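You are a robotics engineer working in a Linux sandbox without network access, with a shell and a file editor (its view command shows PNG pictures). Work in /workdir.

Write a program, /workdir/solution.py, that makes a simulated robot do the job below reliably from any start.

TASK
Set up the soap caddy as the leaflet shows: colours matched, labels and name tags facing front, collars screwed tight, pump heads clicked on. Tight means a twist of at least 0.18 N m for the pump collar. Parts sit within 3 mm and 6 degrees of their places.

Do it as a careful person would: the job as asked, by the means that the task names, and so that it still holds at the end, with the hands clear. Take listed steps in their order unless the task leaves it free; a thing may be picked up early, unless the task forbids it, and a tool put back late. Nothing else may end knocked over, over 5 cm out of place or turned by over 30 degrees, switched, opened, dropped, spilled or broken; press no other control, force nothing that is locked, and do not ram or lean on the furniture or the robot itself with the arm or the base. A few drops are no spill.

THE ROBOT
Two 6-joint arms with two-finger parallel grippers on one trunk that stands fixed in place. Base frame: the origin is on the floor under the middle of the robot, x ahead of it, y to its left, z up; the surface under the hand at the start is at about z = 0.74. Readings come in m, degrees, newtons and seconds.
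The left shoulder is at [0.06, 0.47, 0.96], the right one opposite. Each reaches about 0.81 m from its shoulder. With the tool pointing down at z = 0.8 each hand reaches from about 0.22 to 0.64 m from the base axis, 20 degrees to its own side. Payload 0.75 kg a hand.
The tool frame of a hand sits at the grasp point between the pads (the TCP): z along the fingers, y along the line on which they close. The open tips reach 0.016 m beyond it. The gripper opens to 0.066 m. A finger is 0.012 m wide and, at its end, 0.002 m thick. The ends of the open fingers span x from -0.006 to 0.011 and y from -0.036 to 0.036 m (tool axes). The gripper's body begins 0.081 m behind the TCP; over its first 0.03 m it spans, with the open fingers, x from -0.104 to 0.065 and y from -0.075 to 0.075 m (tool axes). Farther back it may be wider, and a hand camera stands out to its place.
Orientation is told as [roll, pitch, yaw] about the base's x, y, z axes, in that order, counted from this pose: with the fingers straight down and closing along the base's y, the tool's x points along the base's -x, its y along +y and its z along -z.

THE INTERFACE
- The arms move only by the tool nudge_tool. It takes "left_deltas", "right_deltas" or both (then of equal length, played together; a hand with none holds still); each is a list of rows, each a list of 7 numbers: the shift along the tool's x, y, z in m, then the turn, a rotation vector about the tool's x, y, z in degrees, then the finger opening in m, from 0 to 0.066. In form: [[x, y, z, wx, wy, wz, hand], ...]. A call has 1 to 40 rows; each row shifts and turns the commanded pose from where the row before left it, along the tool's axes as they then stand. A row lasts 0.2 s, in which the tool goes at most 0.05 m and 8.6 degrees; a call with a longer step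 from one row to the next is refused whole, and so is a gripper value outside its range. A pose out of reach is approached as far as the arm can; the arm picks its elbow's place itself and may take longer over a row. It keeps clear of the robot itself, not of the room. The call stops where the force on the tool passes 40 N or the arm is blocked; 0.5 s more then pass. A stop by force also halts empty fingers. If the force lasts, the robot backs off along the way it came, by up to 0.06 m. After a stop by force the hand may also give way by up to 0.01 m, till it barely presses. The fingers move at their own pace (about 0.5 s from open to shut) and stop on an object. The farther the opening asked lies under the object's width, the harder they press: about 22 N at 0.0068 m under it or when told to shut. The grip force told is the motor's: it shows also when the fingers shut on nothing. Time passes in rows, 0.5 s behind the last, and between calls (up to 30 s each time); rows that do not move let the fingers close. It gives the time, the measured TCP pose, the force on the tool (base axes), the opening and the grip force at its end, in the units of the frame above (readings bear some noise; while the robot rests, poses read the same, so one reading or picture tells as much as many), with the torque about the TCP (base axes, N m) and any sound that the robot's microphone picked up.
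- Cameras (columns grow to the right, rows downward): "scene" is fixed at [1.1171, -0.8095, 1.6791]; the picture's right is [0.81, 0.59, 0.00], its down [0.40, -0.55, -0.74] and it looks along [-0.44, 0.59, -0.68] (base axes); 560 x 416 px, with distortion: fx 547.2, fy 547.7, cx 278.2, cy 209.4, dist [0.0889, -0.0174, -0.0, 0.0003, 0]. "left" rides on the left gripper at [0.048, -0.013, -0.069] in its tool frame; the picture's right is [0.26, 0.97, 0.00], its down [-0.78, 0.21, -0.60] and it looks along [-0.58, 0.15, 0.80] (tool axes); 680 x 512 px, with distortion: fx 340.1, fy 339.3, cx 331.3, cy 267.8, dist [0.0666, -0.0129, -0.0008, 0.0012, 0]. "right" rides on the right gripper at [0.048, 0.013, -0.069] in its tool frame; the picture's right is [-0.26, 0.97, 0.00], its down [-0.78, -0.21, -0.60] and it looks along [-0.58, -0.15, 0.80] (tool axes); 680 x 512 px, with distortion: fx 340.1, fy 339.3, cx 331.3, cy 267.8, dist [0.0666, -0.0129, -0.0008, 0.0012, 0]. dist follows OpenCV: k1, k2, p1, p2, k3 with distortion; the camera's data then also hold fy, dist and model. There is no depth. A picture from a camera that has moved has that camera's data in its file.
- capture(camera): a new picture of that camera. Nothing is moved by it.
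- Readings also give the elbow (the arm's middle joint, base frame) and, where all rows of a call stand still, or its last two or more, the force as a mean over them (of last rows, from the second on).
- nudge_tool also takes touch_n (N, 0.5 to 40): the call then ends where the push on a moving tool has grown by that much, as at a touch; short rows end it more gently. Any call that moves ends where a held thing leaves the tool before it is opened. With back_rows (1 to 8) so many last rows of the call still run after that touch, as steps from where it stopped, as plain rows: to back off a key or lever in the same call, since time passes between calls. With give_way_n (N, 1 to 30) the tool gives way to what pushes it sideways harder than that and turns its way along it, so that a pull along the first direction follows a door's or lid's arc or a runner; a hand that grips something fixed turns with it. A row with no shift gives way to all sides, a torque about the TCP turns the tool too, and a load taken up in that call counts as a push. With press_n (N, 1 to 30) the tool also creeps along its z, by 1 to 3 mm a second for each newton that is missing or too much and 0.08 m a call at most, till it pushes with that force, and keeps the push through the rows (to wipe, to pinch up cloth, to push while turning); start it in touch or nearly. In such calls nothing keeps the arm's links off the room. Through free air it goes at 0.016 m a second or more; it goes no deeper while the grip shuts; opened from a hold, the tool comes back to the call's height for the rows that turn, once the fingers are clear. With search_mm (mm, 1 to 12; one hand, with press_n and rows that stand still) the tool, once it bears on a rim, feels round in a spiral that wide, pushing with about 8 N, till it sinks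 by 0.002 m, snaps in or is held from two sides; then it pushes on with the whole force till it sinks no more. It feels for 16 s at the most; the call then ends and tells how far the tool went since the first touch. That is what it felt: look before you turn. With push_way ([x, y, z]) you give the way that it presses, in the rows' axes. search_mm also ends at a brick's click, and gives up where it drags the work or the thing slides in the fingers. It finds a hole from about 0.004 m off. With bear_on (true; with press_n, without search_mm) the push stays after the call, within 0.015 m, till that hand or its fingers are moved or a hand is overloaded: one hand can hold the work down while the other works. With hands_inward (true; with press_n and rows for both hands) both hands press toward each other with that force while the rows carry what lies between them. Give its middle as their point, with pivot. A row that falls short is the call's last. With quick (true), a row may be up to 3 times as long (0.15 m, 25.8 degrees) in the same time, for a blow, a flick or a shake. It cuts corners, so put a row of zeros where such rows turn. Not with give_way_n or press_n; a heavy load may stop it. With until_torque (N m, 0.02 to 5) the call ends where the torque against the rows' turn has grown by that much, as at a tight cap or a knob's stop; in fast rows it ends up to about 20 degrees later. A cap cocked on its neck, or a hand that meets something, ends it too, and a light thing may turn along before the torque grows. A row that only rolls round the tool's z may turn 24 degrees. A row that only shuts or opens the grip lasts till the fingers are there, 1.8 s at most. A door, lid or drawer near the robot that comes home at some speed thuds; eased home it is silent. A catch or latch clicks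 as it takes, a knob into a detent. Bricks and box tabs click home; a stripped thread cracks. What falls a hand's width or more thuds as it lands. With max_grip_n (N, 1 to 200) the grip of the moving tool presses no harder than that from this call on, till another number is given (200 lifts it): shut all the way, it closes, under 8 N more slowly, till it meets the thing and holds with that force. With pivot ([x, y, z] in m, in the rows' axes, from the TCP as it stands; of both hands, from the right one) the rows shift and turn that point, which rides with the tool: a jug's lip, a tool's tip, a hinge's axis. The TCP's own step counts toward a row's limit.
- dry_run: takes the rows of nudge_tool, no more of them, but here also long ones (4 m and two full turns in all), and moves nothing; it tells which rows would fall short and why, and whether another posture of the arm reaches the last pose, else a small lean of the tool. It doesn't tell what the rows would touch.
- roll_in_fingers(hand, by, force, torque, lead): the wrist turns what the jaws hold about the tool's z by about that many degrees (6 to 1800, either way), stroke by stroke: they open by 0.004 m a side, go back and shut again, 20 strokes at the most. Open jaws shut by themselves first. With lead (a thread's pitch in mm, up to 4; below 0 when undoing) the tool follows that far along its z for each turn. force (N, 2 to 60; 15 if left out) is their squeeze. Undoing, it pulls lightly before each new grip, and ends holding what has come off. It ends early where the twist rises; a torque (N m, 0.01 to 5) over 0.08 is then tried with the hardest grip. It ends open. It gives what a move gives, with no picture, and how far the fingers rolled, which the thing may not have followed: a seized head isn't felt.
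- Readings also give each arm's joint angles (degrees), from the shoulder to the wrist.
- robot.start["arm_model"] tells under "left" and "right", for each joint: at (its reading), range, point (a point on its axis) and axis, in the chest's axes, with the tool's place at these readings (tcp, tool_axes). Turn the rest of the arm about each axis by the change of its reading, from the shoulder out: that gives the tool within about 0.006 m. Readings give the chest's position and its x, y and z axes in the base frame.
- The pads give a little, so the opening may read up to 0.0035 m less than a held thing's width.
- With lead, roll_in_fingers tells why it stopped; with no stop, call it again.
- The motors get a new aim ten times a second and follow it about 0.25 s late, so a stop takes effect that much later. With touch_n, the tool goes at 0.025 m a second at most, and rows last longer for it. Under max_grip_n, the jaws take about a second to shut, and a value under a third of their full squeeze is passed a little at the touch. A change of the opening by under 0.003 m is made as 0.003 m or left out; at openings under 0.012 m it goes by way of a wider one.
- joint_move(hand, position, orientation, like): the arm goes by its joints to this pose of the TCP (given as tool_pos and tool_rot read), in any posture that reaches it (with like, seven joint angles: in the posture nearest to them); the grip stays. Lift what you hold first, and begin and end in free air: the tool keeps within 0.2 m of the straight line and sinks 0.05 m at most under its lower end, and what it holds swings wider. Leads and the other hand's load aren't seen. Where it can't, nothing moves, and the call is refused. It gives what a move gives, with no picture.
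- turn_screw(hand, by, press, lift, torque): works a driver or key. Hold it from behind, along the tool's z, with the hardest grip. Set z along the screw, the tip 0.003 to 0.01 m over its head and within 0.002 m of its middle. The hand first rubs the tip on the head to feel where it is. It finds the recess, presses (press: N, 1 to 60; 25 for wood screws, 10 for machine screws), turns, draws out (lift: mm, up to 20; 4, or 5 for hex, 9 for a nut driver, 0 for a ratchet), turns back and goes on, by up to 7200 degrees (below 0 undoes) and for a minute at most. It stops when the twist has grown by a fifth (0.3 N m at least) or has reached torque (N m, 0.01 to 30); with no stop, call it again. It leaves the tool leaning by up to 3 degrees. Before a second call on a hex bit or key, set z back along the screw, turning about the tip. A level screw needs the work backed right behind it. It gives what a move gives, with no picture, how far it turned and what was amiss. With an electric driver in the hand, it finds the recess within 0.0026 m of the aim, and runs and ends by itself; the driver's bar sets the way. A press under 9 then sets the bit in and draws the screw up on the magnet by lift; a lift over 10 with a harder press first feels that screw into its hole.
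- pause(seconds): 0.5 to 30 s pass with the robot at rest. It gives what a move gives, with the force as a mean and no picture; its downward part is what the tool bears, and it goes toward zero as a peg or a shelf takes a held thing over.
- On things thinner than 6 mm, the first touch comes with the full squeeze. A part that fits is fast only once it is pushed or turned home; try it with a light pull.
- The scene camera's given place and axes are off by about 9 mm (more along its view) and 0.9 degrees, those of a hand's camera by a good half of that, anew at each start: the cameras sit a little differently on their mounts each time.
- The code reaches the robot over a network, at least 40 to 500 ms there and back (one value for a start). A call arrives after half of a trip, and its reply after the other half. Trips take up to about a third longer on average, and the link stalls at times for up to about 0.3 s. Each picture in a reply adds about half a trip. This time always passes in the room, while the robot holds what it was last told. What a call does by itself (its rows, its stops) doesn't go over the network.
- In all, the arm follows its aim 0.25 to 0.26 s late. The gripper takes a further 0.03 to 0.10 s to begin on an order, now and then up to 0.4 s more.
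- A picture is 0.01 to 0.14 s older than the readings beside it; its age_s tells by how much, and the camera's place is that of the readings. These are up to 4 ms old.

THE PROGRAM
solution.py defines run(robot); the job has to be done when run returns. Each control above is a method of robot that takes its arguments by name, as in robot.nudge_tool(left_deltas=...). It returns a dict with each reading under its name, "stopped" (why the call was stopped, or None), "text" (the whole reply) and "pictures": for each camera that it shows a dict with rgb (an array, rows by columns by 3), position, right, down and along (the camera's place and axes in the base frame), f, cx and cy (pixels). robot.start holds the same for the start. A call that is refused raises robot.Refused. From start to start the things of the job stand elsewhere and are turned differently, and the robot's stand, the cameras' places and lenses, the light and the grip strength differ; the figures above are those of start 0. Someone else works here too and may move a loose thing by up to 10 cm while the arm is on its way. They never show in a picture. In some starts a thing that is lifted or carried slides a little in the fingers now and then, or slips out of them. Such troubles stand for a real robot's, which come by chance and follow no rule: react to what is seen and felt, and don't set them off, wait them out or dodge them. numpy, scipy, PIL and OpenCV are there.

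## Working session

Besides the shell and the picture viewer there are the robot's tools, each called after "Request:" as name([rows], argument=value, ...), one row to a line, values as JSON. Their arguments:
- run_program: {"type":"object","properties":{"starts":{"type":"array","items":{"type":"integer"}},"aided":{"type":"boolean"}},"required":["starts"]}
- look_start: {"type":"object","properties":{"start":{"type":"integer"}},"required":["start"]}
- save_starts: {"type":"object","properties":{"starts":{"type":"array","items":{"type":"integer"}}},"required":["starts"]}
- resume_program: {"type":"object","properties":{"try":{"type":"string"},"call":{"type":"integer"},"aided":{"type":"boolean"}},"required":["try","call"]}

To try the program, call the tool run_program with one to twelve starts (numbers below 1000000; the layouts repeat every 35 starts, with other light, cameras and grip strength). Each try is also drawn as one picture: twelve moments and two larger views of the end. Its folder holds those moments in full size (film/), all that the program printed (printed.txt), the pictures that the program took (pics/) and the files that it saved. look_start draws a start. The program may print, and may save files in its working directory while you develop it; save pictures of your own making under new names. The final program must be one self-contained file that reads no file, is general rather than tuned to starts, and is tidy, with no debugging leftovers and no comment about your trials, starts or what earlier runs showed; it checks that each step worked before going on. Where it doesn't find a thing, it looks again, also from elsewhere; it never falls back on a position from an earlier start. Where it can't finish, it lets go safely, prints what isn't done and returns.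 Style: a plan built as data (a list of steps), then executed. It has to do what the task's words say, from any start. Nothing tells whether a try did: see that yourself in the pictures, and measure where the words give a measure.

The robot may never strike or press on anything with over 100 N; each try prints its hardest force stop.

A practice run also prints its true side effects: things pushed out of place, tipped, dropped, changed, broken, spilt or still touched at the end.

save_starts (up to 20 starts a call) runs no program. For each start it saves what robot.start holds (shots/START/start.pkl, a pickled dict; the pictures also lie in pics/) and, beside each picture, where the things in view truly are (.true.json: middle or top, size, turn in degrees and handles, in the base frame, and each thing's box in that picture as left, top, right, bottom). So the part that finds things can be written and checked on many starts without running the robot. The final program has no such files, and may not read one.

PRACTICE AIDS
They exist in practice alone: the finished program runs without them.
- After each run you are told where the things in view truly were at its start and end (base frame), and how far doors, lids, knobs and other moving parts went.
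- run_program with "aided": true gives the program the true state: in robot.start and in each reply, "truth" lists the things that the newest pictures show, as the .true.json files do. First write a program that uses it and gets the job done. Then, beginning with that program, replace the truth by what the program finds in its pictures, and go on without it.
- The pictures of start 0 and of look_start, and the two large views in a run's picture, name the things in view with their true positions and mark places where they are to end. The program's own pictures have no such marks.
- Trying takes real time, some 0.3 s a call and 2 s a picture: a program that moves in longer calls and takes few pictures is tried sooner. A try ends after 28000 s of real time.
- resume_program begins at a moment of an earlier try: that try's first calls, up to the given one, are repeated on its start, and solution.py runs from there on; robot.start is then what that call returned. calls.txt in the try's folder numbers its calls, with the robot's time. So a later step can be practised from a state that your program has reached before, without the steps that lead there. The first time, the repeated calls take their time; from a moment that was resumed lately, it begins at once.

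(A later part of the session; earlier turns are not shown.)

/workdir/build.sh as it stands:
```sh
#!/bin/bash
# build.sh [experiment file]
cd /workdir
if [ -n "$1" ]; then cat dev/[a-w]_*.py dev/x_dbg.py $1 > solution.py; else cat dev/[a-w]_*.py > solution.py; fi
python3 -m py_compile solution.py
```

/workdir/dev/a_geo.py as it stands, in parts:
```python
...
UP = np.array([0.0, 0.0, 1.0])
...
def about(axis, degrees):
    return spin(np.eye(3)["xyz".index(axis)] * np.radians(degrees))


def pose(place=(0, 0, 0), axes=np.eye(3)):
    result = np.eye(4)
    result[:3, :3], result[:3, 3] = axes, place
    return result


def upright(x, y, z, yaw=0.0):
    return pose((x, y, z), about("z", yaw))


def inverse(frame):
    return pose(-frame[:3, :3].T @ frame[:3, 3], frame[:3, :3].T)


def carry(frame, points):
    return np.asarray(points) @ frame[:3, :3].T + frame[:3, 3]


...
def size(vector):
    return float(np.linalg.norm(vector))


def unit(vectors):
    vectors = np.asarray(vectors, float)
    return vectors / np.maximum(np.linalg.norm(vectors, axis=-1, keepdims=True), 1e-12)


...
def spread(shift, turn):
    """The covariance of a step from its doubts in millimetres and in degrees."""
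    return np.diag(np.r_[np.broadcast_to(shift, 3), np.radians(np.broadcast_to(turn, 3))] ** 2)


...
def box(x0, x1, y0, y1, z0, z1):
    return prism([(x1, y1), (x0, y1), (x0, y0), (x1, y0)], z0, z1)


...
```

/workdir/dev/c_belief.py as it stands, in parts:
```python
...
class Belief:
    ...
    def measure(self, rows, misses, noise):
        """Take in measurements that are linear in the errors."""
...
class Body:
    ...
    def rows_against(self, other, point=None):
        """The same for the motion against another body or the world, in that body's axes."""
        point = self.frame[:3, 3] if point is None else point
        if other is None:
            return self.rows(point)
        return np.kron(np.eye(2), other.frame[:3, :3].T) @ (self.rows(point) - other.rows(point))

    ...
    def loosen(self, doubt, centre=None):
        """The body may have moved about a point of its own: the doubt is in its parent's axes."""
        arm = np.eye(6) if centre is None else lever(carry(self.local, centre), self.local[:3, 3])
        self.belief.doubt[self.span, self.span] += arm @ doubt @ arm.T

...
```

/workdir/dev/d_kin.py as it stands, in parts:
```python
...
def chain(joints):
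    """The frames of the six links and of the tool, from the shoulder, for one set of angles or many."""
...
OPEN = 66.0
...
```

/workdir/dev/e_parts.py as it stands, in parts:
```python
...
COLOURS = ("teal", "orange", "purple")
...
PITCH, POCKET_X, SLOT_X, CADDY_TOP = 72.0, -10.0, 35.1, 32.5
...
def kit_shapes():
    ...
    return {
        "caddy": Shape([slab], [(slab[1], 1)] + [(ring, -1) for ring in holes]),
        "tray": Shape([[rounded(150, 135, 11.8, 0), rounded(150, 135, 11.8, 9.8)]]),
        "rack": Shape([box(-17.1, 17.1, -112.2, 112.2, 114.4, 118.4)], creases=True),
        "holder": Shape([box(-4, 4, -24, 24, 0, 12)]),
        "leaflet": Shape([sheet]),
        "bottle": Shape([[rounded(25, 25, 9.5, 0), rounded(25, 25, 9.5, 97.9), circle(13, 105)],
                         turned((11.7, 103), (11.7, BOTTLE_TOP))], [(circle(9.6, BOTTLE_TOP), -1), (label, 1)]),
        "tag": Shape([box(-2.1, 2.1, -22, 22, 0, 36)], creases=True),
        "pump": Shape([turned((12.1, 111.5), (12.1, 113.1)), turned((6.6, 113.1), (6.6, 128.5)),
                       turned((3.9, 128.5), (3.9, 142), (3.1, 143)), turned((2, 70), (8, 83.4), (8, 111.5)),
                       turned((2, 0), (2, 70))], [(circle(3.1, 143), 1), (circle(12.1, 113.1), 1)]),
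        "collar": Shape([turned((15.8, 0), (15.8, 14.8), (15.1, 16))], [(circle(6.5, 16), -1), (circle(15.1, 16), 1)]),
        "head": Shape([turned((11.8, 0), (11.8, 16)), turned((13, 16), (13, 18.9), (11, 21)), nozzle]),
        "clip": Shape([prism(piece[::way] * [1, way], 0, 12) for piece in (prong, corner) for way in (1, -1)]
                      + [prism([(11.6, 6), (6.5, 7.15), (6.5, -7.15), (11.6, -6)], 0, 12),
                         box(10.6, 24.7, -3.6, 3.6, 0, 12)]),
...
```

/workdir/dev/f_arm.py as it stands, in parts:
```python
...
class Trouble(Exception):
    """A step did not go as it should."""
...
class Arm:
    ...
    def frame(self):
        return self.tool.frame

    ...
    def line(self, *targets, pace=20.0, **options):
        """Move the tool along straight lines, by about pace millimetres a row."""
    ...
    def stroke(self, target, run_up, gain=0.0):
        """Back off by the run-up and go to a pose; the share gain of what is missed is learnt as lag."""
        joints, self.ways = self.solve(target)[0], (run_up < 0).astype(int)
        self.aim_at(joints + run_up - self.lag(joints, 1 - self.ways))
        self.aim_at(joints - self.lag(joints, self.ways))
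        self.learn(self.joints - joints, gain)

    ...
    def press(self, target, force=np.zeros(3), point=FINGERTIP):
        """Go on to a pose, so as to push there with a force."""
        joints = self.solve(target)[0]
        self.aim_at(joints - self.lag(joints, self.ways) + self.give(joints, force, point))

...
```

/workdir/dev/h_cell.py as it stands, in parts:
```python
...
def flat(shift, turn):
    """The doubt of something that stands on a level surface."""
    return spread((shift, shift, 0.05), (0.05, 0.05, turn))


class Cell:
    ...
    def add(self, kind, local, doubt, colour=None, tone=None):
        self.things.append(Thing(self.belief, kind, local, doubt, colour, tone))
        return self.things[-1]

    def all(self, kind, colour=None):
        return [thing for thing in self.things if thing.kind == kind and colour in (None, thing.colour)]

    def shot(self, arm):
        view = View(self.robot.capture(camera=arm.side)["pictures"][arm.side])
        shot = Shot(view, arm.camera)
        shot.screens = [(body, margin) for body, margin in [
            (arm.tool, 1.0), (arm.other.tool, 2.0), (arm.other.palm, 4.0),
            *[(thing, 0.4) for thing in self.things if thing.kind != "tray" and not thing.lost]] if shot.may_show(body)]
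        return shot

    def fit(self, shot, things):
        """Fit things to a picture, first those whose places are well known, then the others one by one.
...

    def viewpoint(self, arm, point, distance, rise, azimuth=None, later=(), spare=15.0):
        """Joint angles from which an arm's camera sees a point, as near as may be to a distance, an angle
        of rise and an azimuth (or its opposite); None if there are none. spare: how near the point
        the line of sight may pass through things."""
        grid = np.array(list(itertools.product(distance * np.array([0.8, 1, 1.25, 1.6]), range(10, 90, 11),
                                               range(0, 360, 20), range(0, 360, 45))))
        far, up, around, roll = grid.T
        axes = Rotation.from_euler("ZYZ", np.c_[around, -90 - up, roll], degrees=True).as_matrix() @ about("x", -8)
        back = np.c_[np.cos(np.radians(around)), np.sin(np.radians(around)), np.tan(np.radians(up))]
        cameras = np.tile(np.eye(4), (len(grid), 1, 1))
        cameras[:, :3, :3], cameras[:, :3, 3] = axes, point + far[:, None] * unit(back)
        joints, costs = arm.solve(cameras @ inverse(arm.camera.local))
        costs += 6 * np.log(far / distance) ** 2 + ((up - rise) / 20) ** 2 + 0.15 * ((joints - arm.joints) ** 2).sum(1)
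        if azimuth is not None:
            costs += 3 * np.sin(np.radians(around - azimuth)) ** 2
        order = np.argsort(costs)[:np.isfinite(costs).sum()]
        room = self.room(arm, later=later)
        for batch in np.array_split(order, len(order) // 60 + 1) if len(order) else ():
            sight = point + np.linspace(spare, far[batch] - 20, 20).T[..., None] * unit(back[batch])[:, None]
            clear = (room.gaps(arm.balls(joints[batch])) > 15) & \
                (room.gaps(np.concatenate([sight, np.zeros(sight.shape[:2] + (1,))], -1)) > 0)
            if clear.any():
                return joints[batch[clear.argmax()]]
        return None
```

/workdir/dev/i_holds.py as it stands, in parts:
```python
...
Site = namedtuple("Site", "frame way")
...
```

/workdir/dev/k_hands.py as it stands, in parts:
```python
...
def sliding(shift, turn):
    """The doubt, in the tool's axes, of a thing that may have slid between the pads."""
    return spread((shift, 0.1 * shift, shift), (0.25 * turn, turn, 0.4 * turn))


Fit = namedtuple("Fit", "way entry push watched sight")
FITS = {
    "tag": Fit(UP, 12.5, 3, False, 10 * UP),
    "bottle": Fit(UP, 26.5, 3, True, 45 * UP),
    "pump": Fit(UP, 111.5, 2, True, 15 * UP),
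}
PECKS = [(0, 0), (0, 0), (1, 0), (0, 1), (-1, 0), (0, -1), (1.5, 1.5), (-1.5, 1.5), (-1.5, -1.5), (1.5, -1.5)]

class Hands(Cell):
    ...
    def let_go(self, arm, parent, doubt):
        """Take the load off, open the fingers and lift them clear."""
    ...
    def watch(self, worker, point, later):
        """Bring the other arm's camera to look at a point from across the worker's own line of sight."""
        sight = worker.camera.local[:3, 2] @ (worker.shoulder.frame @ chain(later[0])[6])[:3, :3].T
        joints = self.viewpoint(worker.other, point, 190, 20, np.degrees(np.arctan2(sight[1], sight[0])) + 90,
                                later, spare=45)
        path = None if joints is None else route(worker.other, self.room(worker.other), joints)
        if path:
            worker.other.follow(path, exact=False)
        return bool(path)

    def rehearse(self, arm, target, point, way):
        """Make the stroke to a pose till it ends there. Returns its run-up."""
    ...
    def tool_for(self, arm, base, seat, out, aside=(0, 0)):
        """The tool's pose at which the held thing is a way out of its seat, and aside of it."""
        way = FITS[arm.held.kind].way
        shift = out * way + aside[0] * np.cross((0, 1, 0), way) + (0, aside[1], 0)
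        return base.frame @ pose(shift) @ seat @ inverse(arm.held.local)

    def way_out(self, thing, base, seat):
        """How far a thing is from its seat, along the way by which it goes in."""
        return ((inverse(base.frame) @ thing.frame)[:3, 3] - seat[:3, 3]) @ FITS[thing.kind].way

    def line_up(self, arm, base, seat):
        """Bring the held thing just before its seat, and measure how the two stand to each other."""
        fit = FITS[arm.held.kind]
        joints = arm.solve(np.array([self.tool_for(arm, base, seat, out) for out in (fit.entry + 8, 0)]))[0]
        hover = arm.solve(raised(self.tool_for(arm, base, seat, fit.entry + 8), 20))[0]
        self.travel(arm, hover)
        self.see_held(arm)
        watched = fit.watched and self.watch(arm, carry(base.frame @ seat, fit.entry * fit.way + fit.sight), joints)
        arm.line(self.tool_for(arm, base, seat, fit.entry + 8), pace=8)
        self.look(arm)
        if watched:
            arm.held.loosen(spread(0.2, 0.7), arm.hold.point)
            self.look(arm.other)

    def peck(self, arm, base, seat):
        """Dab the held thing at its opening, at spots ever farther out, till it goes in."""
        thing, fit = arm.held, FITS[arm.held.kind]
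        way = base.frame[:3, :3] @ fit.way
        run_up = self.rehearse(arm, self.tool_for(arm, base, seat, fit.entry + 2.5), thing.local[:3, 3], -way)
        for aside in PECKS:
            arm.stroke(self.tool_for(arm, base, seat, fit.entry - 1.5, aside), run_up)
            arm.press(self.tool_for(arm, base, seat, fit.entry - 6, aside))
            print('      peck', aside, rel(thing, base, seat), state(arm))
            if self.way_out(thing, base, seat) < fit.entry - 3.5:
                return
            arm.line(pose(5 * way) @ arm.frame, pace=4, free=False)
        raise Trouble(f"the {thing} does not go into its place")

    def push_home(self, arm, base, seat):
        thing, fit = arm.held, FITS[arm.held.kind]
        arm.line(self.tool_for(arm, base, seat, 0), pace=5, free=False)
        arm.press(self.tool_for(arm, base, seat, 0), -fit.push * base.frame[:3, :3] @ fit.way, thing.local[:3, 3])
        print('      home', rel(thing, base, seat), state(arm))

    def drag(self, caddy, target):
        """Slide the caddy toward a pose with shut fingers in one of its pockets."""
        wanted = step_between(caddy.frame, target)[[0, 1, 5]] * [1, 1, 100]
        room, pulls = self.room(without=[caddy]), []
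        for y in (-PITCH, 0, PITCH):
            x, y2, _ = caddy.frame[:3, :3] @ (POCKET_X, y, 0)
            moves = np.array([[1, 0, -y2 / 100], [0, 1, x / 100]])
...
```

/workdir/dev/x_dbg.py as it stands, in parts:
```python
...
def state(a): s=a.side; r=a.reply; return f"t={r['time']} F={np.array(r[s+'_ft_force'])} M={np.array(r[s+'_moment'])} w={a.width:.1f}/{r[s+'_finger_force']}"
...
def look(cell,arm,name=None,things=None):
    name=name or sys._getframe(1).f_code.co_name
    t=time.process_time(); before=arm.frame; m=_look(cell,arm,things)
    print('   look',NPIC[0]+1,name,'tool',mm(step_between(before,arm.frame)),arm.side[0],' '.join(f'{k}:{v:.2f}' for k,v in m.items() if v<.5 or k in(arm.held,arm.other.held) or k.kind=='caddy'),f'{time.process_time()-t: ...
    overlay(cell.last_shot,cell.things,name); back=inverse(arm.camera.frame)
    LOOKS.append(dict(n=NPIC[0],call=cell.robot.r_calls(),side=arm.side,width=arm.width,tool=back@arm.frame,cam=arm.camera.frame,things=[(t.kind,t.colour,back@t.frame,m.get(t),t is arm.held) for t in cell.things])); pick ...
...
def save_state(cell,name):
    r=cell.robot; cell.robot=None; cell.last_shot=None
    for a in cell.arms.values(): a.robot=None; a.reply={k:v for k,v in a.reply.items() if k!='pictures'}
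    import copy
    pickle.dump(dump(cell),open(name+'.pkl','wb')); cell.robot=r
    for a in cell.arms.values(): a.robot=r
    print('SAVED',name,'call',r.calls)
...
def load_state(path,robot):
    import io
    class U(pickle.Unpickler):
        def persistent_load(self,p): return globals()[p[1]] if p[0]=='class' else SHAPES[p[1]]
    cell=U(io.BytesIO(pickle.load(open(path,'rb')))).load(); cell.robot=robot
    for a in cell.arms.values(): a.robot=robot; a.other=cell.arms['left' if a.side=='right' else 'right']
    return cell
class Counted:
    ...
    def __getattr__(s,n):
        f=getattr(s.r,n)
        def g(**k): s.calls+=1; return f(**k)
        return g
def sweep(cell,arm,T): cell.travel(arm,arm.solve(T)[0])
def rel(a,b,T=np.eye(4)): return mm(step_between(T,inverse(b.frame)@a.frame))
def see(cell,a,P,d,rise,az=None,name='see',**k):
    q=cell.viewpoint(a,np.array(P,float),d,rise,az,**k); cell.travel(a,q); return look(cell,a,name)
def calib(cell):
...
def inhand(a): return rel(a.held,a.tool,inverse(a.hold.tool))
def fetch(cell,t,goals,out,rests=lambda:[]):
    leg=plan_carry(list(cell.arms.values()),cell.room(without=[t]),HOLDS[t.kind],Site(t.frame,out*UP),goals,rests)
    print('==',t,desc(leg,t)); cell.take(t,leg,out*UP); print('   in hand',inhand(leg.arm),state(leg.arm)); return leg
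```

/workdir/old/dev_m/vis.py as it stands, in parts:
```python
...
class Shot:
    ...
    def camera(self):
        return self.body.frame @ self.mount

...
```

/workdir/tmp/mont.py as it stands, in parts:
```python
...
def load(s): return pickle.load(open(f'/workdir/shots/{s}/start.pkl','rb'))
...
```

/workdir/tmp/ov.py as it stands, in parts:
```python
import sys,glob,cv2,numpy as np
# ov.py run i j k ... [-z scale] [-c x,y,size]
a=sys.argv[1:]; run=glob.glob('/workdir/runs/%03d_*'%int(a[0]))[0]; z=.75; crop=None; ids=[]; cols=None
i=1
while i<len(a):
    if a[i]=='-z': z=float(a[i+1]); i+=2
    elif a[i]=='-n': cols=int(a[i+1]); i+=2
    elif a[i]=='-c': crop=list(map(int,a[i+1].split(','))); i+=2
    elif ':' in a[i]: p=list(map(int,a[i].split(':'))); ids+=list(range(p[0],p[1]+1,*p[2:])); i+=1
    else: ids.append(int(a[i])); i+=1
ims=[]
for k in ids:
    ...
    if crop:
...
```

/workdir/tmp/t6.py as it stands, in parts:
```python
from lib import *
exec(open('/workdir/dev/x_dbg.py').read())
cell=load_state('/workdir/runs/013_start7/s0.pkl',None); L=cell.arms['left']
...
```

```bash
cd /workdir; head -24 runs/025_start7/printed.txt | cut -c1-200; python3 tmp/ov.py 25 5 8 9 10 -z 1.1 -n 2
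```

```text
     tip [-30.49  -3.52  49.76] t=101.8 F=[-3.6 -4.2 -0.1] M=[-0.02 -0.07 -0.01] w=0.0/20.9
   look 1 sighted tool [-0.39  0.13 -0.29  0.06  0.11 -0.02] r caddy:0.88 0.1s
     tip [-30.76  -3.87  15.05] t=104.3 F=[-0.2 -0.8  1.8] M=[-0.12  0.09  0.01] w=0.0/21.1
     tip [-36.52  -6.43   8.12] t=105.6 F=[6.8 7.  2. ] M=[-0.02  0.07 -0.03] w=0.0/21.1
     tip [-44.11  -8.11   7.98] t=107.0 F=[ 9.1  6.8 -1.6] M=[-0.09  0.16  0.02] w=0.0/21.2
     tip [-49.05  -9.93  11.57] t=108.4 F=[11.1  5.2 -0.9] M=[-0.06  0.13  0.06] w=0.0/20.9
     tip [-57.38  -7.63  15.13] t=109.8 F=[10.5  1.4 -0.1] M=[0.01 0.01 0.03] w=0.0/20.9
     tip [-63.67  -3.95  16.78] t=111.2 F=[10.6 -0.8  1.6] M=[-0.06  0.09 -0.01] w=0.0/20.8
     tip [-66.28  -0.65  18.43] t=112.6 F=[ 7.6 -5.6  2.4] M=[-0.08  0.03 -0.03] w=0.0/20.7
     tip [-67.58   1.86  19.6 ] t=113.9 F=[ 7.4 -5.8  4.9] M=[-0.02  0.09 -0.07] w=0.0/20.6
     tip [-67.93   2.72  19.62] t=115.4 F=[ 4.2 -8.1  5.2] M=[ 0.    0.15 -0.05] w=0.0/20.6
     tip [-68.44   3.55  20.31] t=116.7 F=[ 4.4 -8.4  7.7] M=[ 0.03  0.16 -0.03] w=0.0/20.9
     tip [-60.2    3.76  54.11] t=120.2 F=[ 0.7  1.4 -2.4] M=[ 0.11 -0.03 -0.03] w=0.0/20.9
predicted [-0.17 -0.29  0.19  0.06 -0.14 -2.87]
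   look 2 see tool [ 0.79  0.13  0.37  0.   -0.29  0.07] r caddy:0.81 0.2s
seen [ 2.31 -0.26  0.19  0.04 -0.12 -7.7 ]
     tip [ -82.06 -442.69  314.89] t=128.2 F=[5.6 1.  1.9] M=[-0.05 -0.11  0.  ] w=0.0/20.5
     tip [-41.42  69.05  53.86] t=133.1 F=[-0.1  0.2  1.6] M=[0.04 0.11 0.03] w=0.0/21.1
   look 3 sighted tool [ 0.35 -0.09 -0.25 -0.26  0.02  0.25] l caddy:0.85 0.1s
     tip [-40.77  71.61  14.94] t=135.5 F=[ 0.1 -0.6  1.2] M=[0.05 0.11 0.03] w=0.0/21.0
     tip [-46.23  76.35   6.96] t=136.8 F=[ 5.6 -4.8  1.8] M=[-0.09 -0.01  0.02] w=0.0/21.1
     tip [-50.09  79.16   7.44] t=138.2 F=[ 8.9 -7.9 -1.4] M=[0.08 0.09 0.07] w=0.0/20.6
     tip [-57.55  80.64  11.73] t=139.6 F=[ 9.9 -5.7 -1.5] M=[0.04 0.07 0.02] w=0.0/20.7
     tip [-62.79  79.29  14.15] t=141.0 F=[ 6.5 -1.8 -3.7] M=[-0.04 -0.04 -0.02] w=0.0/20.8
```

View /workdir/tmp/a.png

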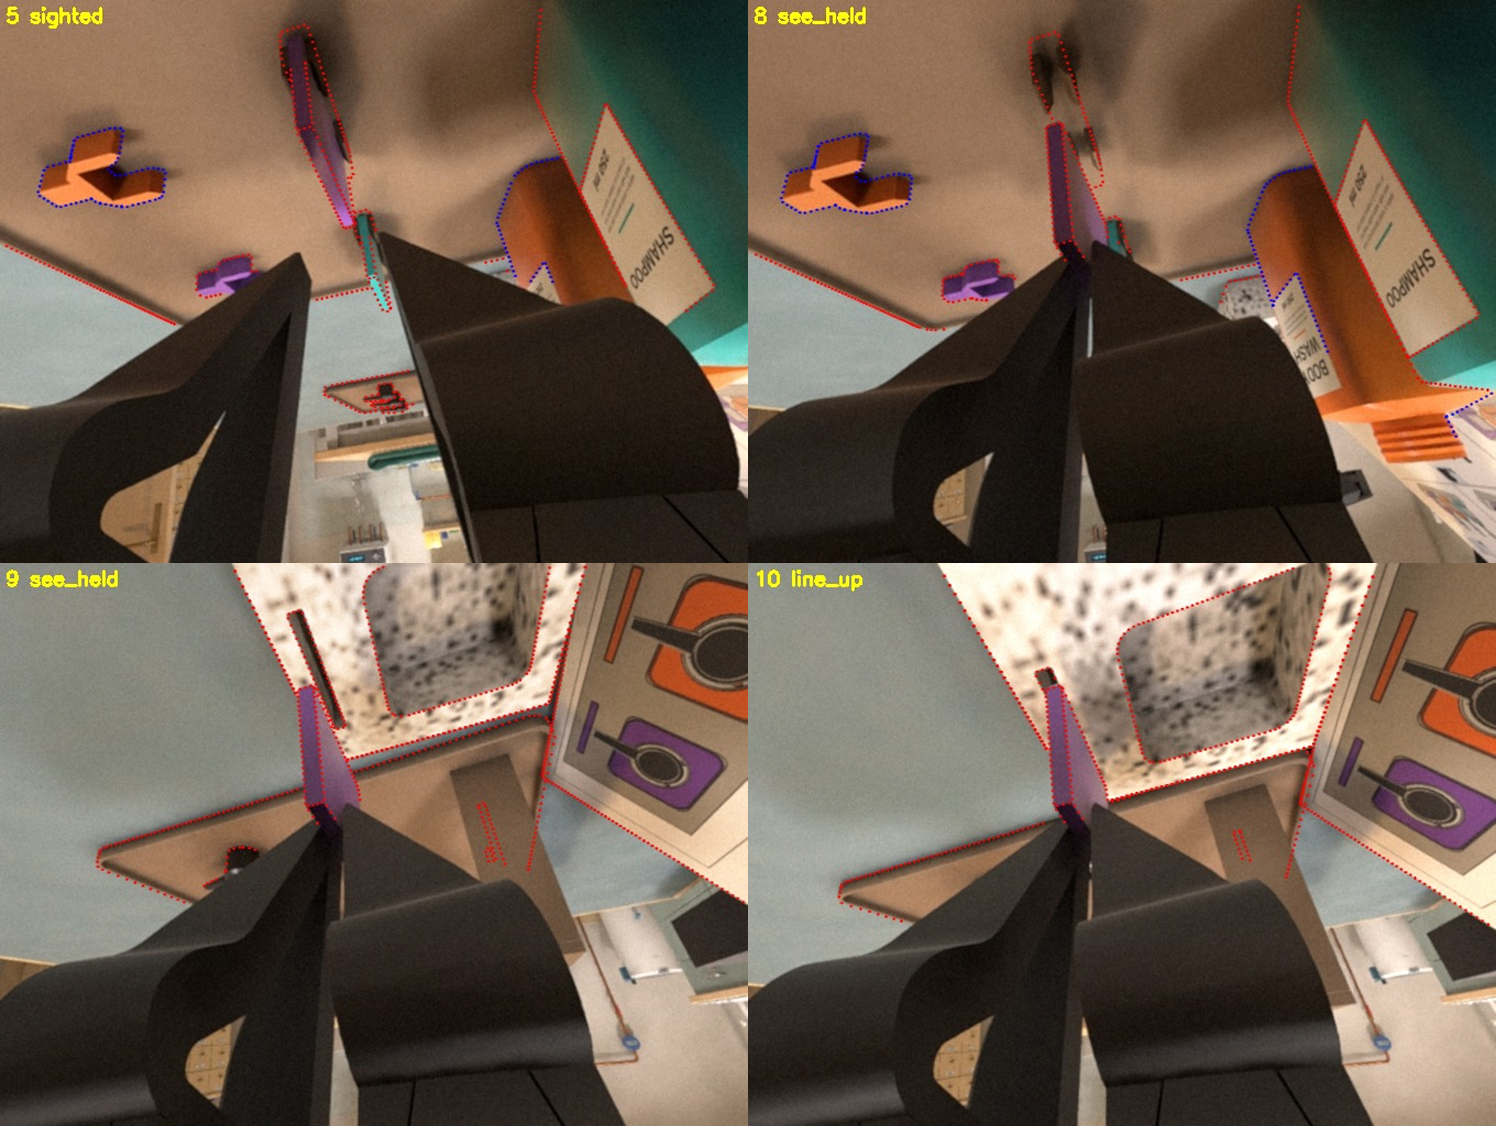

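```bash
cd /workdir; grep -n "SAVED\|seen\|==" runs/025_start7/printed.txt; python3 - <<'E'
s=open('dev/h_cell.py').read()
s=s.replace('''rise, azimuth=None, later=(), spare=15.0):
        """Joint angles from which an arm's camera sees a point, as near as may be to a distance, an angle
        of rise and an azimuth (or its opposite); None if there are none. spare: how near the point
        the line of sight may pass through things."""''','''rise, across=(), later=(), spare=15.0):
        """Joint angles from which an arm's camera sees a point, as near as may be to a distance and an
        angle of rise, and square to the lines in across; None if there are none. spare: how near the
        point the line of sight may pass through things."""''')
s=s.replace('''        if azimuth is not None:
            costs += 3 * np.sin(np.radians(around - azimuth)) ** 2
''','''        costs += 5 * sum((unit(back) @ unit(line)) ** 2 for line in across)
''')
open('dev/h_cell.py','w').write(s)
s=open('dev/k_hands.py').read()
a=s.index("        sight = worker.camera.local"); b=s.index("        path = None if joints")
s=s[:a]+'''        sight = point - (worker.shoulder.frame @ chain(later[0])[6] @ worker.camera.local)[:3, 3]
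        joints = self.viewpoint(worker.other, point, 160, 25, [sight, sight * (1, 1, 0)], later, spare=45)
'''+s[b:]
s=s.replace('Fit(UP, 12.5, 3, False','Fit(UP, 12.5, 3, True')
s=s.replace('''            arm.press(self.tool_for(arm, base, seat, fit.entry - 6, aside))
            print('      peck', aside, rel(thing, base, seat), state(arm))''','''            e0 = rel(thing, base, seat)[:3]
            arm.press(self.tool_for(arm, base, seat, fit.entry - 6, aside))
            print('      peck', aside, e0, rel(thing, base, seat))''')
s=s.replace('''        if watched:
            arm.held.loosen(spread(0.2, 0.7), arm.hold.point)
            self.look(arm.other)''','''        print('      own', rel(arm.held, base, seat), inhand(arm), err(self, arm.held))
        if watched:
            arm.held.loosen(sliding(1.5, 1.5), arm.hold.point)
            self.look(arm.other)
            print('      obs', rel(arm.held, base, seat), inhand(arm), err(self, arm.held))
            self.look(arm)
            print('      own', rel(arm.held, base, seat), inhand(arm), err(self, arm.held))''')
open('dev/k_hands.py','w').write(s)
s=open('dev/x_dbg.py').read()
s=s.replace("q=cell.viewpoint(a,np.array(P,float),d,rise,az,**k)","q=cell.viewpoint(a,np.array(P,float),d,rise,[] if az is None else [about('z',az)[:,1]],**k)")
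s=s.replace("def g(**k): s.calls+=1; return f(**k)","def g(**k):\n            s.calls+=1; r=f(**k)\n            if r.get('truth') and 'pictures' in r and r['pictures']: s.truth=r['truth']\n            return r")
s+='''NAME=dict(tag='name tag',bottle='square pump bottle',pump='dip tube pump',collar='pump collar',head='press-on pump head',clip='lock clip')
MID=dict(tag=(0,0,18),bottle=(0,0,59.5),pump=(0,0,71.5),collar=(0,0,8),head=(13.3,0,10.5),clip=(6.7,0,6))
def err(cell,t):
    c=[(carry(inverse(cell.K),1000*np.array(u['centre']))-carry(t.frame,MID[t.kind]),u) for u in getattr(cell.robot,'truth',[]) if u['name']==NAME[t.kind]]
    if not c: return 'no truth'
    e,u=min(c,key=lambda x:size(x[0])); return f"truth-belief {e}"
'''
open('dev/x_dbg.py','w').write(s)
import json,glob
print(json.load(open(glob.glob('shots/7/pics/*scene*.true.json')[0]))[:2] if glob.glob('shots/7/pics/*scene*.true.json') else glob.glob('shots/7/*'))
E
cat > exp/e18.py <<'E'
def run(robot):
    robot=Counted(robot); robot.calls=CALL; cell=load_state('/workdir/runs/025_start7/s0.pkl',robot); R=cell.arms['right']; L=cell.arms['left']; caddy=cell.all('caddy')[0]
    for kind,x,z,out,cols in(('tag',SLOT_X,20,30,COLOURS[::-1]),('bottle',POCKET_X,6,25,COLOURS[::-1])):
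        for c in cols:
            t=cell.all(kind,c)[0]; seat=upright(x,(COLOURS.index(c)-1)*72,z)
            leg=fetch(cell,t,[Site(caddy.frame@seat,(FITS[kind].entry+22)*UP)],out); A=leg.arm; print(err(cell,t))
            cell.line_up(A,caddy,seat); cell.peck(A,caddy,seat); cell.push_home(A,caddy,seat)
            cell.let_go(A,caddy,spread(.7,.7)); caddy.loosen(flat(.3,.2)); cell.look(A); print('   seated',rel(t,caddy,seat),err(cell,t),robot.calls)
        save_state(cell,'s'+kind)
E
```

```text
16:seen [ 2.31 -0.26  0.19  0.04 -0.12 -7.7 ]
29:seen [-4.48  0.2   0.2   0.03 -0.16 -4.17]
30:SAVED s0 call 72
31:== purple tag right lean 30 az 270 down w4.2 cost 0.69Traceback (most recent call last):
  File "<stdin>", line 46, in <module>
KeyError: slice(None, 2, None)
```

```bash
cd /workdir; python3 - <<'E'
import json,glob
d=json.load(open(glob.glob('shots/7/pics/*scene*.true.json')[0])); print(d.keys()); 
for k,v in d.items():
    if isinstance(v,list):
        seen=set()
        for u in v:
            if u['name'] not in seen: print(u); seen.add(u['name'])
E
sed -i 's/CALL/72/' exp/e18.py; ./build.sh exp/e18.py
```

```text
dict_keys(['time_s', 'things'])
{'name': 'square pump bottle', 'centre': [0.429, -0.317, 0.803], 'size': [0.05, 0.05, 0.119], 'yaw': 98.0, 'tilt': 0, 'foot_top_z': [0.744, 0.863], 'box': [152, 246, 194, 297]}
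{'name': 'name tag', 'centre': [0.524, -0.232, 0.762], 'size': [0.044, 0.004, 0.036], 'yaw': 90.0, 'tilt': 0, 'foot_top_z': [0.744, 0.78], 'box': [232, 259, 247, 283]}
{'name': 'dip tube pump', 'centre': [0.41, 0.191, 0.819], 'size': [0.024, 0.024, 0.143], 'yaw': 90.0, 'tilt': 0, 'foot_top_z': [0.748, 0.891], 'box': [296, 93, 305, 137]}
{'name': 'lock clip', 'centre': [0.605, -0.403, 0.75], 'size': [0.022, 0.036, 0.012], 'yaw': 90.0, 'tilt': 0, 'foot_top_z': [0.744, 0.756], 'box': [209, 355, 230, 375]}
{'name': 'pump collar', 'centre': [0.507, 0.178, 0.752], 'size': [0.032, 0.03, 0.016], 'yaw': 90.0, 'tilt': 0, 'foot_top_z': [0.744, 0.76], 'box': [321, 147, 334, 160]}
{'name': 'press-on pump head', 'centre': [0.6, 0.181, 0.754], 'size': [0.026, 0.053, 0.021], 'yaw': 105.0, 'tilt': 0, 'foot_top_z': [0.744, 0.765], 'box': [349, 159, 371, 171]}
```

Request:
resume_program(try="025_start7", call=72, aided=true)

```text
start 7: the program crashed; ended at 234 s after 62 calls; force stops 0; side effects: sc tag2 is still touched; picture: runs/026_start7/film.png
truly, at the start (base frame, m): square pump bottle middle [0.429, -0.317, 0.803], turned 98.0 degrees; name tag middle [0.524, -0.232, 0.762], turned 90.0 degrees; dip tube pump middle [0.41, 0.191, 0.819], turned 90.0 degrees; lock clip middle [0.605, -0.403, 0.75], turned 90.0 degrees; square pump bottle middle [0.429, -0.232, 0.803], turned 84.0 degrees; name tag middle [0.523, -0.402, 0.762], turned 90.0 degrees; dip tube pump middle [0.41, 0.263, 0.819], turned 90.0 degrees; lock clip middle [0.606, -0.318, 0.75], turned 90.0 degrees; square pump bottle middle [0.428, -0.402, 0.803], turned 94.0 degrees; name tag middle [0.524, -0.317, 0.762], turned 90.0 degrees; dip tube pump middle [0.411, 0.335, 0.819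], turned 90.0 degrees; lock clip middle [0.606, -0.233, 0.75], turned 90.0 degrees; pump collar middle [0.507, 0.178, 0.752], turned 90.0 degrees; press-on pump head middle [0.6, 0.181, 0.754], turned 105.0 degrees; pump collar middle [0.507, 0.263, 0.752], turned 90.0 degrees; press-on pump head middle [0.601, 0.26, 0.754], turned 80.0 degrees
truly, at the end (base frame, m): square pump bottle middle [0.428, -0.317, 0.803], turned 98.0 degrees; name tag middle [0.523, -0.233, 0.762], turned 90.0 degrees; dip tube pump middle [0.41, 0.191, 0.819], turned 90.0 degrees; lock clip middle [0.604, -0.403, 0.75], turned 90.0 degrees; square pump bottle middle [0.428, -0.232, 0.803], turned 84.0 degrees; name tag middle [0.522, -0.403, 0.762], turned 90.0 degrees; dip tube pump middle [0.41, 0.263, 0.819], turned 90.0 degrees; lock clip middle [0.605, -0.318, 0.75], turned 90.0 degrees; square pump bottle middle [0.427, -0.402, 0.803], turned 94.0 degrees; name tag middle [0.468, 0.04, 0.802], turned 85.0 degrees; dip tube pump middle [0.411, 0.335, 0.819], turned 90.0 degrees; lock clip middle [0.606, -0.233, 0.75], turned 90.0 degrees; pump collar middle [0.507, 0.178, 0.752], turned 90.0 degrees; press-on pump head middle [0.6, 0.181, 0.754], turned 105.0 degrees; pump collar middle [0.507, 0.263, 0.752], turned 90.0 degrees; press-on pump head middle [0.601, 0.26, 0.754], turned 80.0 degrees
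 0.01  0.12] r head:0.46 0.2s
   look 3 take tool [-0.21  0.27  0.19  0.01  0.09 -0.1 ] r orange tag:0.32 0.4s
   look 4 see_held tool [ 0.78  0.    0.47  0.03 -0.07 -0.06] r caddy:0.58 purple tag:0.93 0.2s
   in hand [-3.19 -0.34  1.81 -0.01 -2.07 -0.8 ] t=165.5 F=[ 2.9  0.3 -2.9] M=[-0.04 -0.03 -0.02] w=2.9/27.5
truth-belief [-1.16 -1.38  0.91]
   look 5 see_held tool [ 0.58 -0.42  0.19 -0.02 -0.04 -0.11] r caddy:0.84 pump:0.02 purple tag:0.98 0.2s
   look 6 line_up tool [-0.43 -0.07  0.2  -0.01  0.1   0.04] r caddy:0.70 pump:0.00 purple tag:0.90 0.2s
      own [-3.33 -2.88 15.4  -1.07  1.02 -0.16] [-3.28 -0.36  2.67 -0.34 -1.74 -1.12] truth-belief [-0.97 -1.66  2.16]
   look 7 line_up tool [ 0.65  0.12  0.49  0.16 -0.07  0.04] l caddy:0.84 purple bottle:0.36 0.4s
      obs [-3.35 -2.96 15.45 -1.07  1.   -0.17] [-3.28 -0.36  2.69 -0.34 -1.73 -1.12] truth-belief [-1.26 -1.9   2.21]
   look 8 line_up tool [-0.01 -0.04 -0.15  0.    0.02  0.  ] r caddy:0.70 pump:0.00 purple tag:0.92 0.2s
      own [-3.29 -2.63 14.66 -1.57  1.11 -0.11] [-3.25 -0.4   3.36 -0.44 -1.24 -1.14] truth-belief [-1.33 -2.29  1.96]
      peck (0, 0) [-0.42  0.75 10.93] [ 0.85  1.19 11.31  0.4  -0.32  0.1 ]
      peck (0, 0) [-0.48  0.73 11.58] [ 1.05  1.36 11.6   0.28 -0.3  -0.03]
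      peck (1, 0) [ 0.62  0.18 10.81] [ 1.59  1.09 11.19  0.43 -0.22 -0.23]
      peck (0, 1) [-1.13  2.16 11.04] [ 0.55  2.16 11.28  0.44 -0.22 -0.05]
      peck (-1, 0) [-1.05  0.25 11.29] [-0.09  1.29 11.1   0.52 -0.24 -0.05]
      peck (0, -1) [ 0.27 -0.55 10.73] [ 0.98 -0.01 10.5   0.56 -0.23 -0.2 ]
      peck (1.5, 1.5) [ 0.86  1.39 10.91] [ 1.51  2.4  11.5   0.31 -0.28 -0.24]
      peck (-1.5, 1.5) [-0.92  1.6  11.98] [ 0.06  2.59 11.78  0.32 -0.11 -0.23]
      peck (-1.5, -1.5) [-2.43 -0.58 11.21] [-0.96 -0.22 11.89  0.47 -0.26 -0.09]
      peck (1.5, -1.5) [ 1.3  -0.65 10.92] [ 1.95 -0.56 11.36  0.3  -0.23 -0.05]
Traceback (most recent call last):
  File "solution.py", line 1533, in run
    cell.line_up(A,caddy,seat); cell.peck(A,caddy,seat); cell.push_home(A,caddy,seat)
                                ~~~~~~~~~^^^^^^^^^^^^^^
  File "solution.py", line 1382, in peck
    raise Trouble(f"the {thing} does not go into its place")
<run_path>.Trouble: the purple tag does not go into its place
```

```bash
cd /workdir; python3 tmp/ov.py 26 4 6 7 8 -z 1.1 -n 2
```

```text
(no output)
```

View /workdir/tmp/a.png

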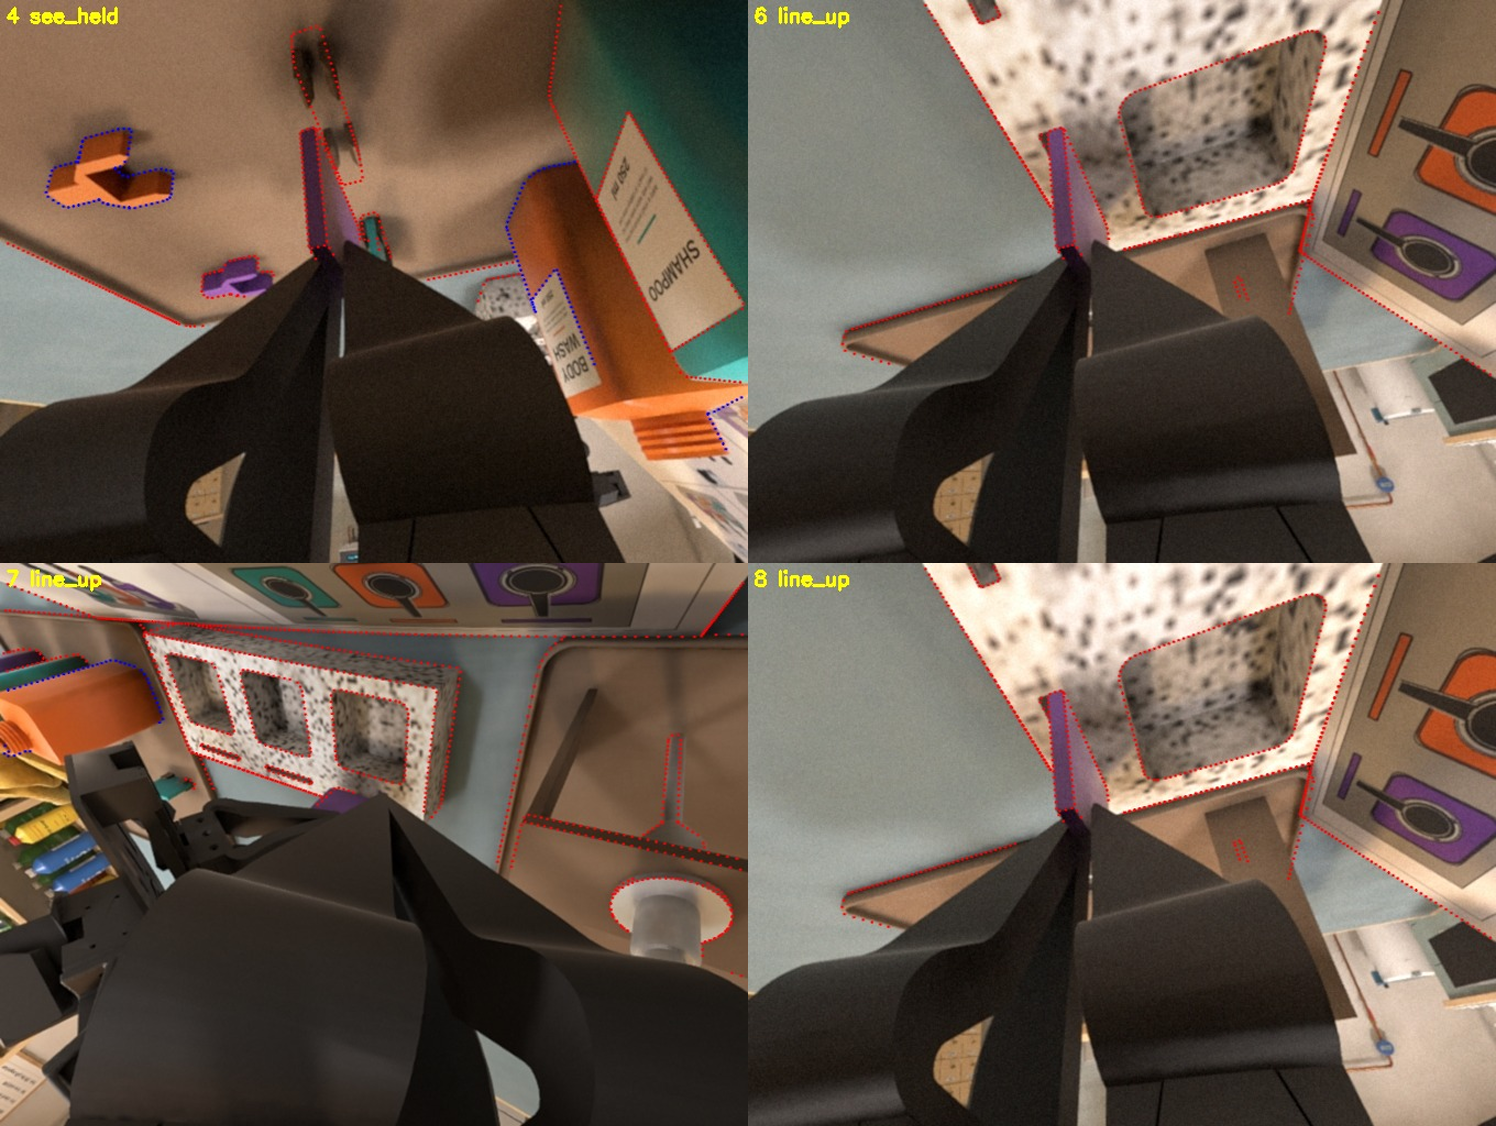

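```bash
cd /workdir; python3 tmp/ov.py 26 3 4 6 8 -c 300,185,200 -z 3.6 -n 2
```

```text
(no output)
```

View /workdir/tmp/a.png

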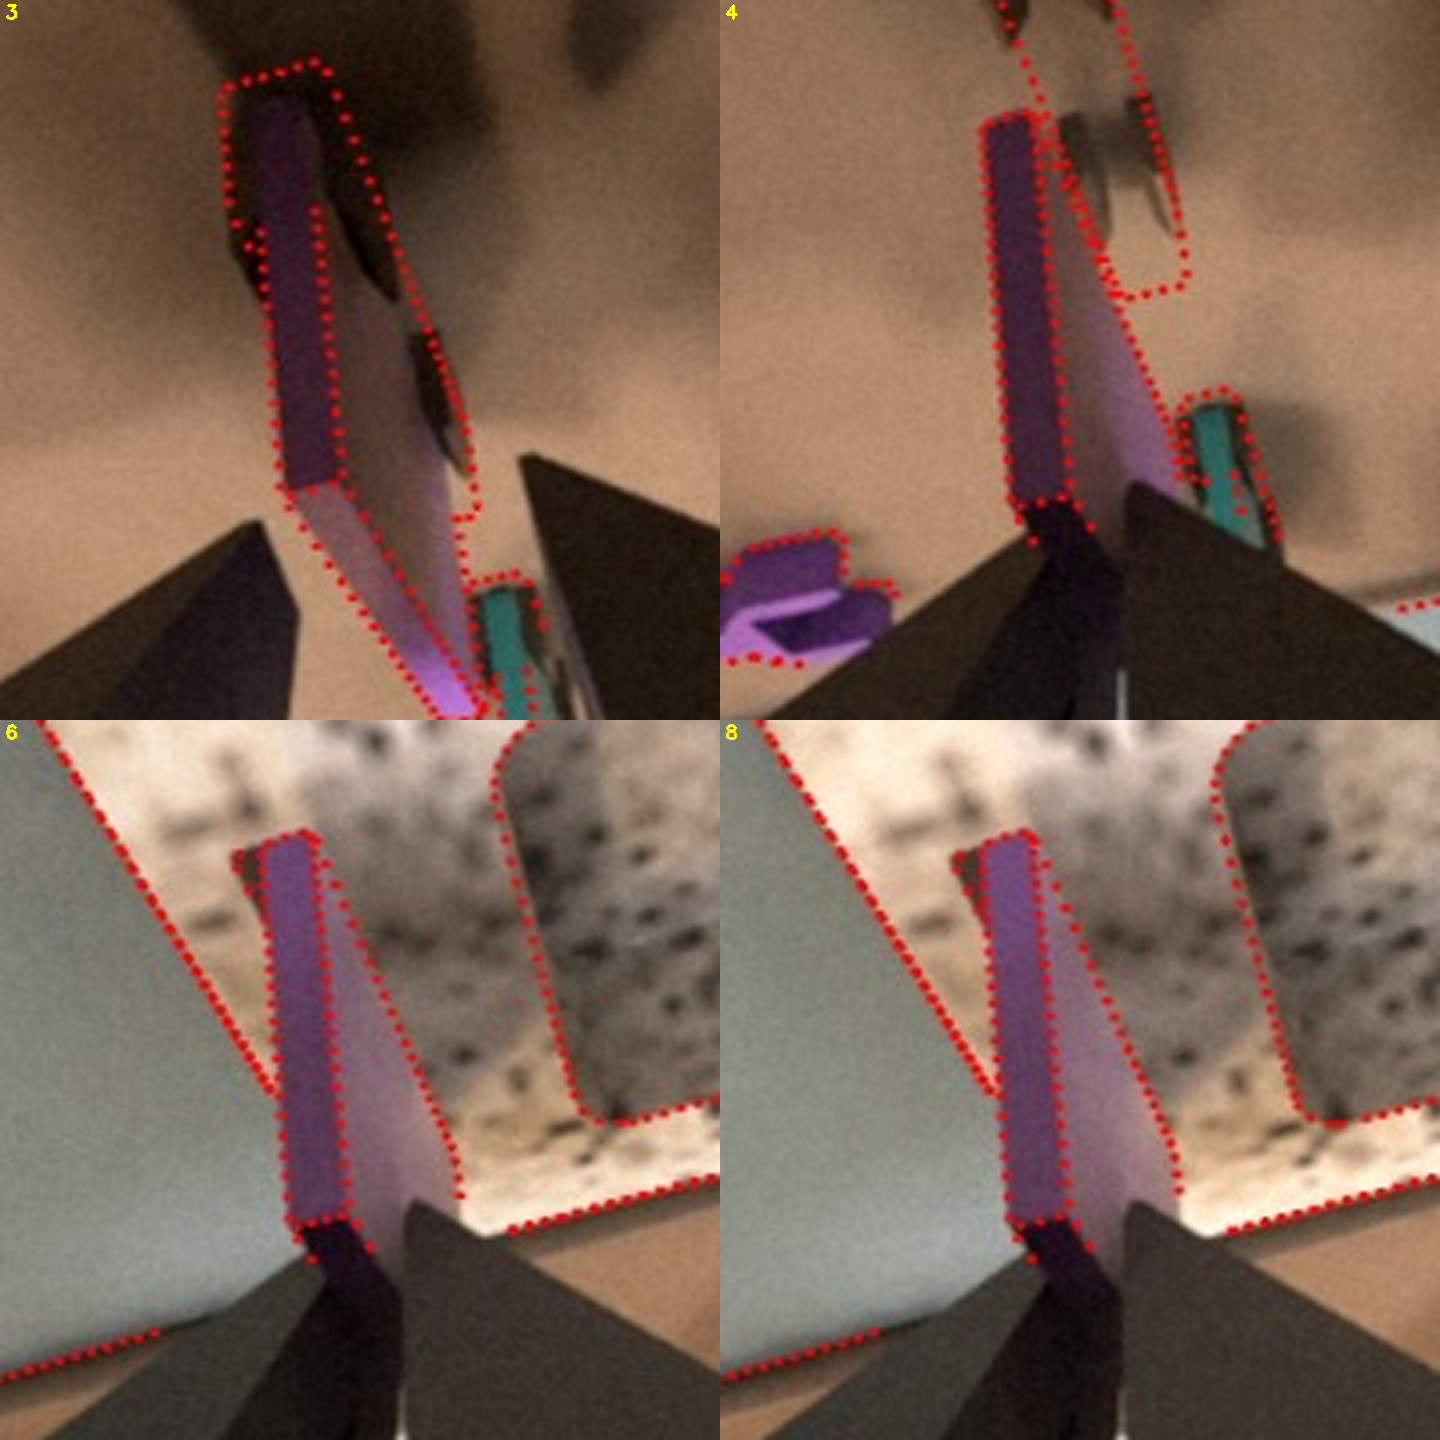

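```bash
cd /workdir; python3 - <<'E'
s=open('dev/e_parts.py').read()
s=s.replace("box(-2.1, 2.1, -22, 22, 0, 36)","box(-2, 2, -22, 22, 0, 36)")
open('dev/e_parts.py','w').write(s)
s=open('dev/h_cell.py').read()
s=s.replace('if thing.kind != "tray" and not thing.lost]]','if thing.kind not in ("tray", "holder") and not thing.lost]]')
open('dev/h_cell.py','w').write(s)
s=open('dev/k_hands.py').read()
s=s.replace('''        if path:
            worker.other.follow''','''        if path:
            worker.other.opening = OPEN
            worker.other.follow''')
a=s.index("    def peck(self"); b=s.index("    def push_home")
s=s[:a]+'''    def peck(self, arm, base, seat):
        """Dab the held thing at its opening till it goes in. A dab that misses tells the thing's height
        by touch, and then one picture tells by how much it missed."""
        thing, fit = arm.held, FITS[arm.held.kind]
        way, bias = base.frame[:3, :3] @ fit.way, np.zeros(3)
        run_up = self.rehearse(arm, self.tool_for(arm, base, seat, fit.entry + 2.5), thing.local[:3, 3], -way)
        for aside in PECKS:
            target = self.tool_for(arm, base, seat, fit.entry - 1.5, aside)
            arm.stroke(pose(bias) @ target, run_up)
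            e0 = rel(thing, base, seat)[:3]
            arm.press(pose(bias - 5.5 * way) @ target)
            print('      peck', aside, e0, rel(thing, base, seat))
            if self.way_out(thing, base, seat) < fit.entry - 4.2:
                return
            thing.loosen(sliding(1.5, 2), arm.hold.point)
            self.look(arm)
            print('        seen', rel(thing, base, seat), inhand(arm), err(self, thing))
            self.belief.measure((fit.way @ thing.rows_against(base)[:3])[None],
                                np.array([fit.entry - 0.2 - self.way_out(thing, base, seat)]), np.array([[0.1]]))
            miss = arm.miss(target, thing.local[:3, 3])[:3]
            bias += 0.6 * (miss - way * (way @ miss))
            print('        felt', rel(thing, base, seat), inhand(arm), err(self, thing), 'bias', bias)
            arm.line(pose(5 * way) @ arm.frame, pace=4, free=False)
        raise Trouble(f"the {thing} does not go into its place")

'''+s[b:]
s=s.replace('Fit(UP, 12.5, 3, True','Fit(UP, 12.5, 3, False').replace('Fit(UP, 26.5, 3, True','Fit(UP, 26.5, 3, False')
s=s.replace("PECKS = [(0, 0), (0, 0),","PECKS = [(0, 0), (0, 0), (0, 0),")
open('dev/k_hands.py','w').write(s)
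E
./build.sh exp/e18.py
```

```text
(no output)
```

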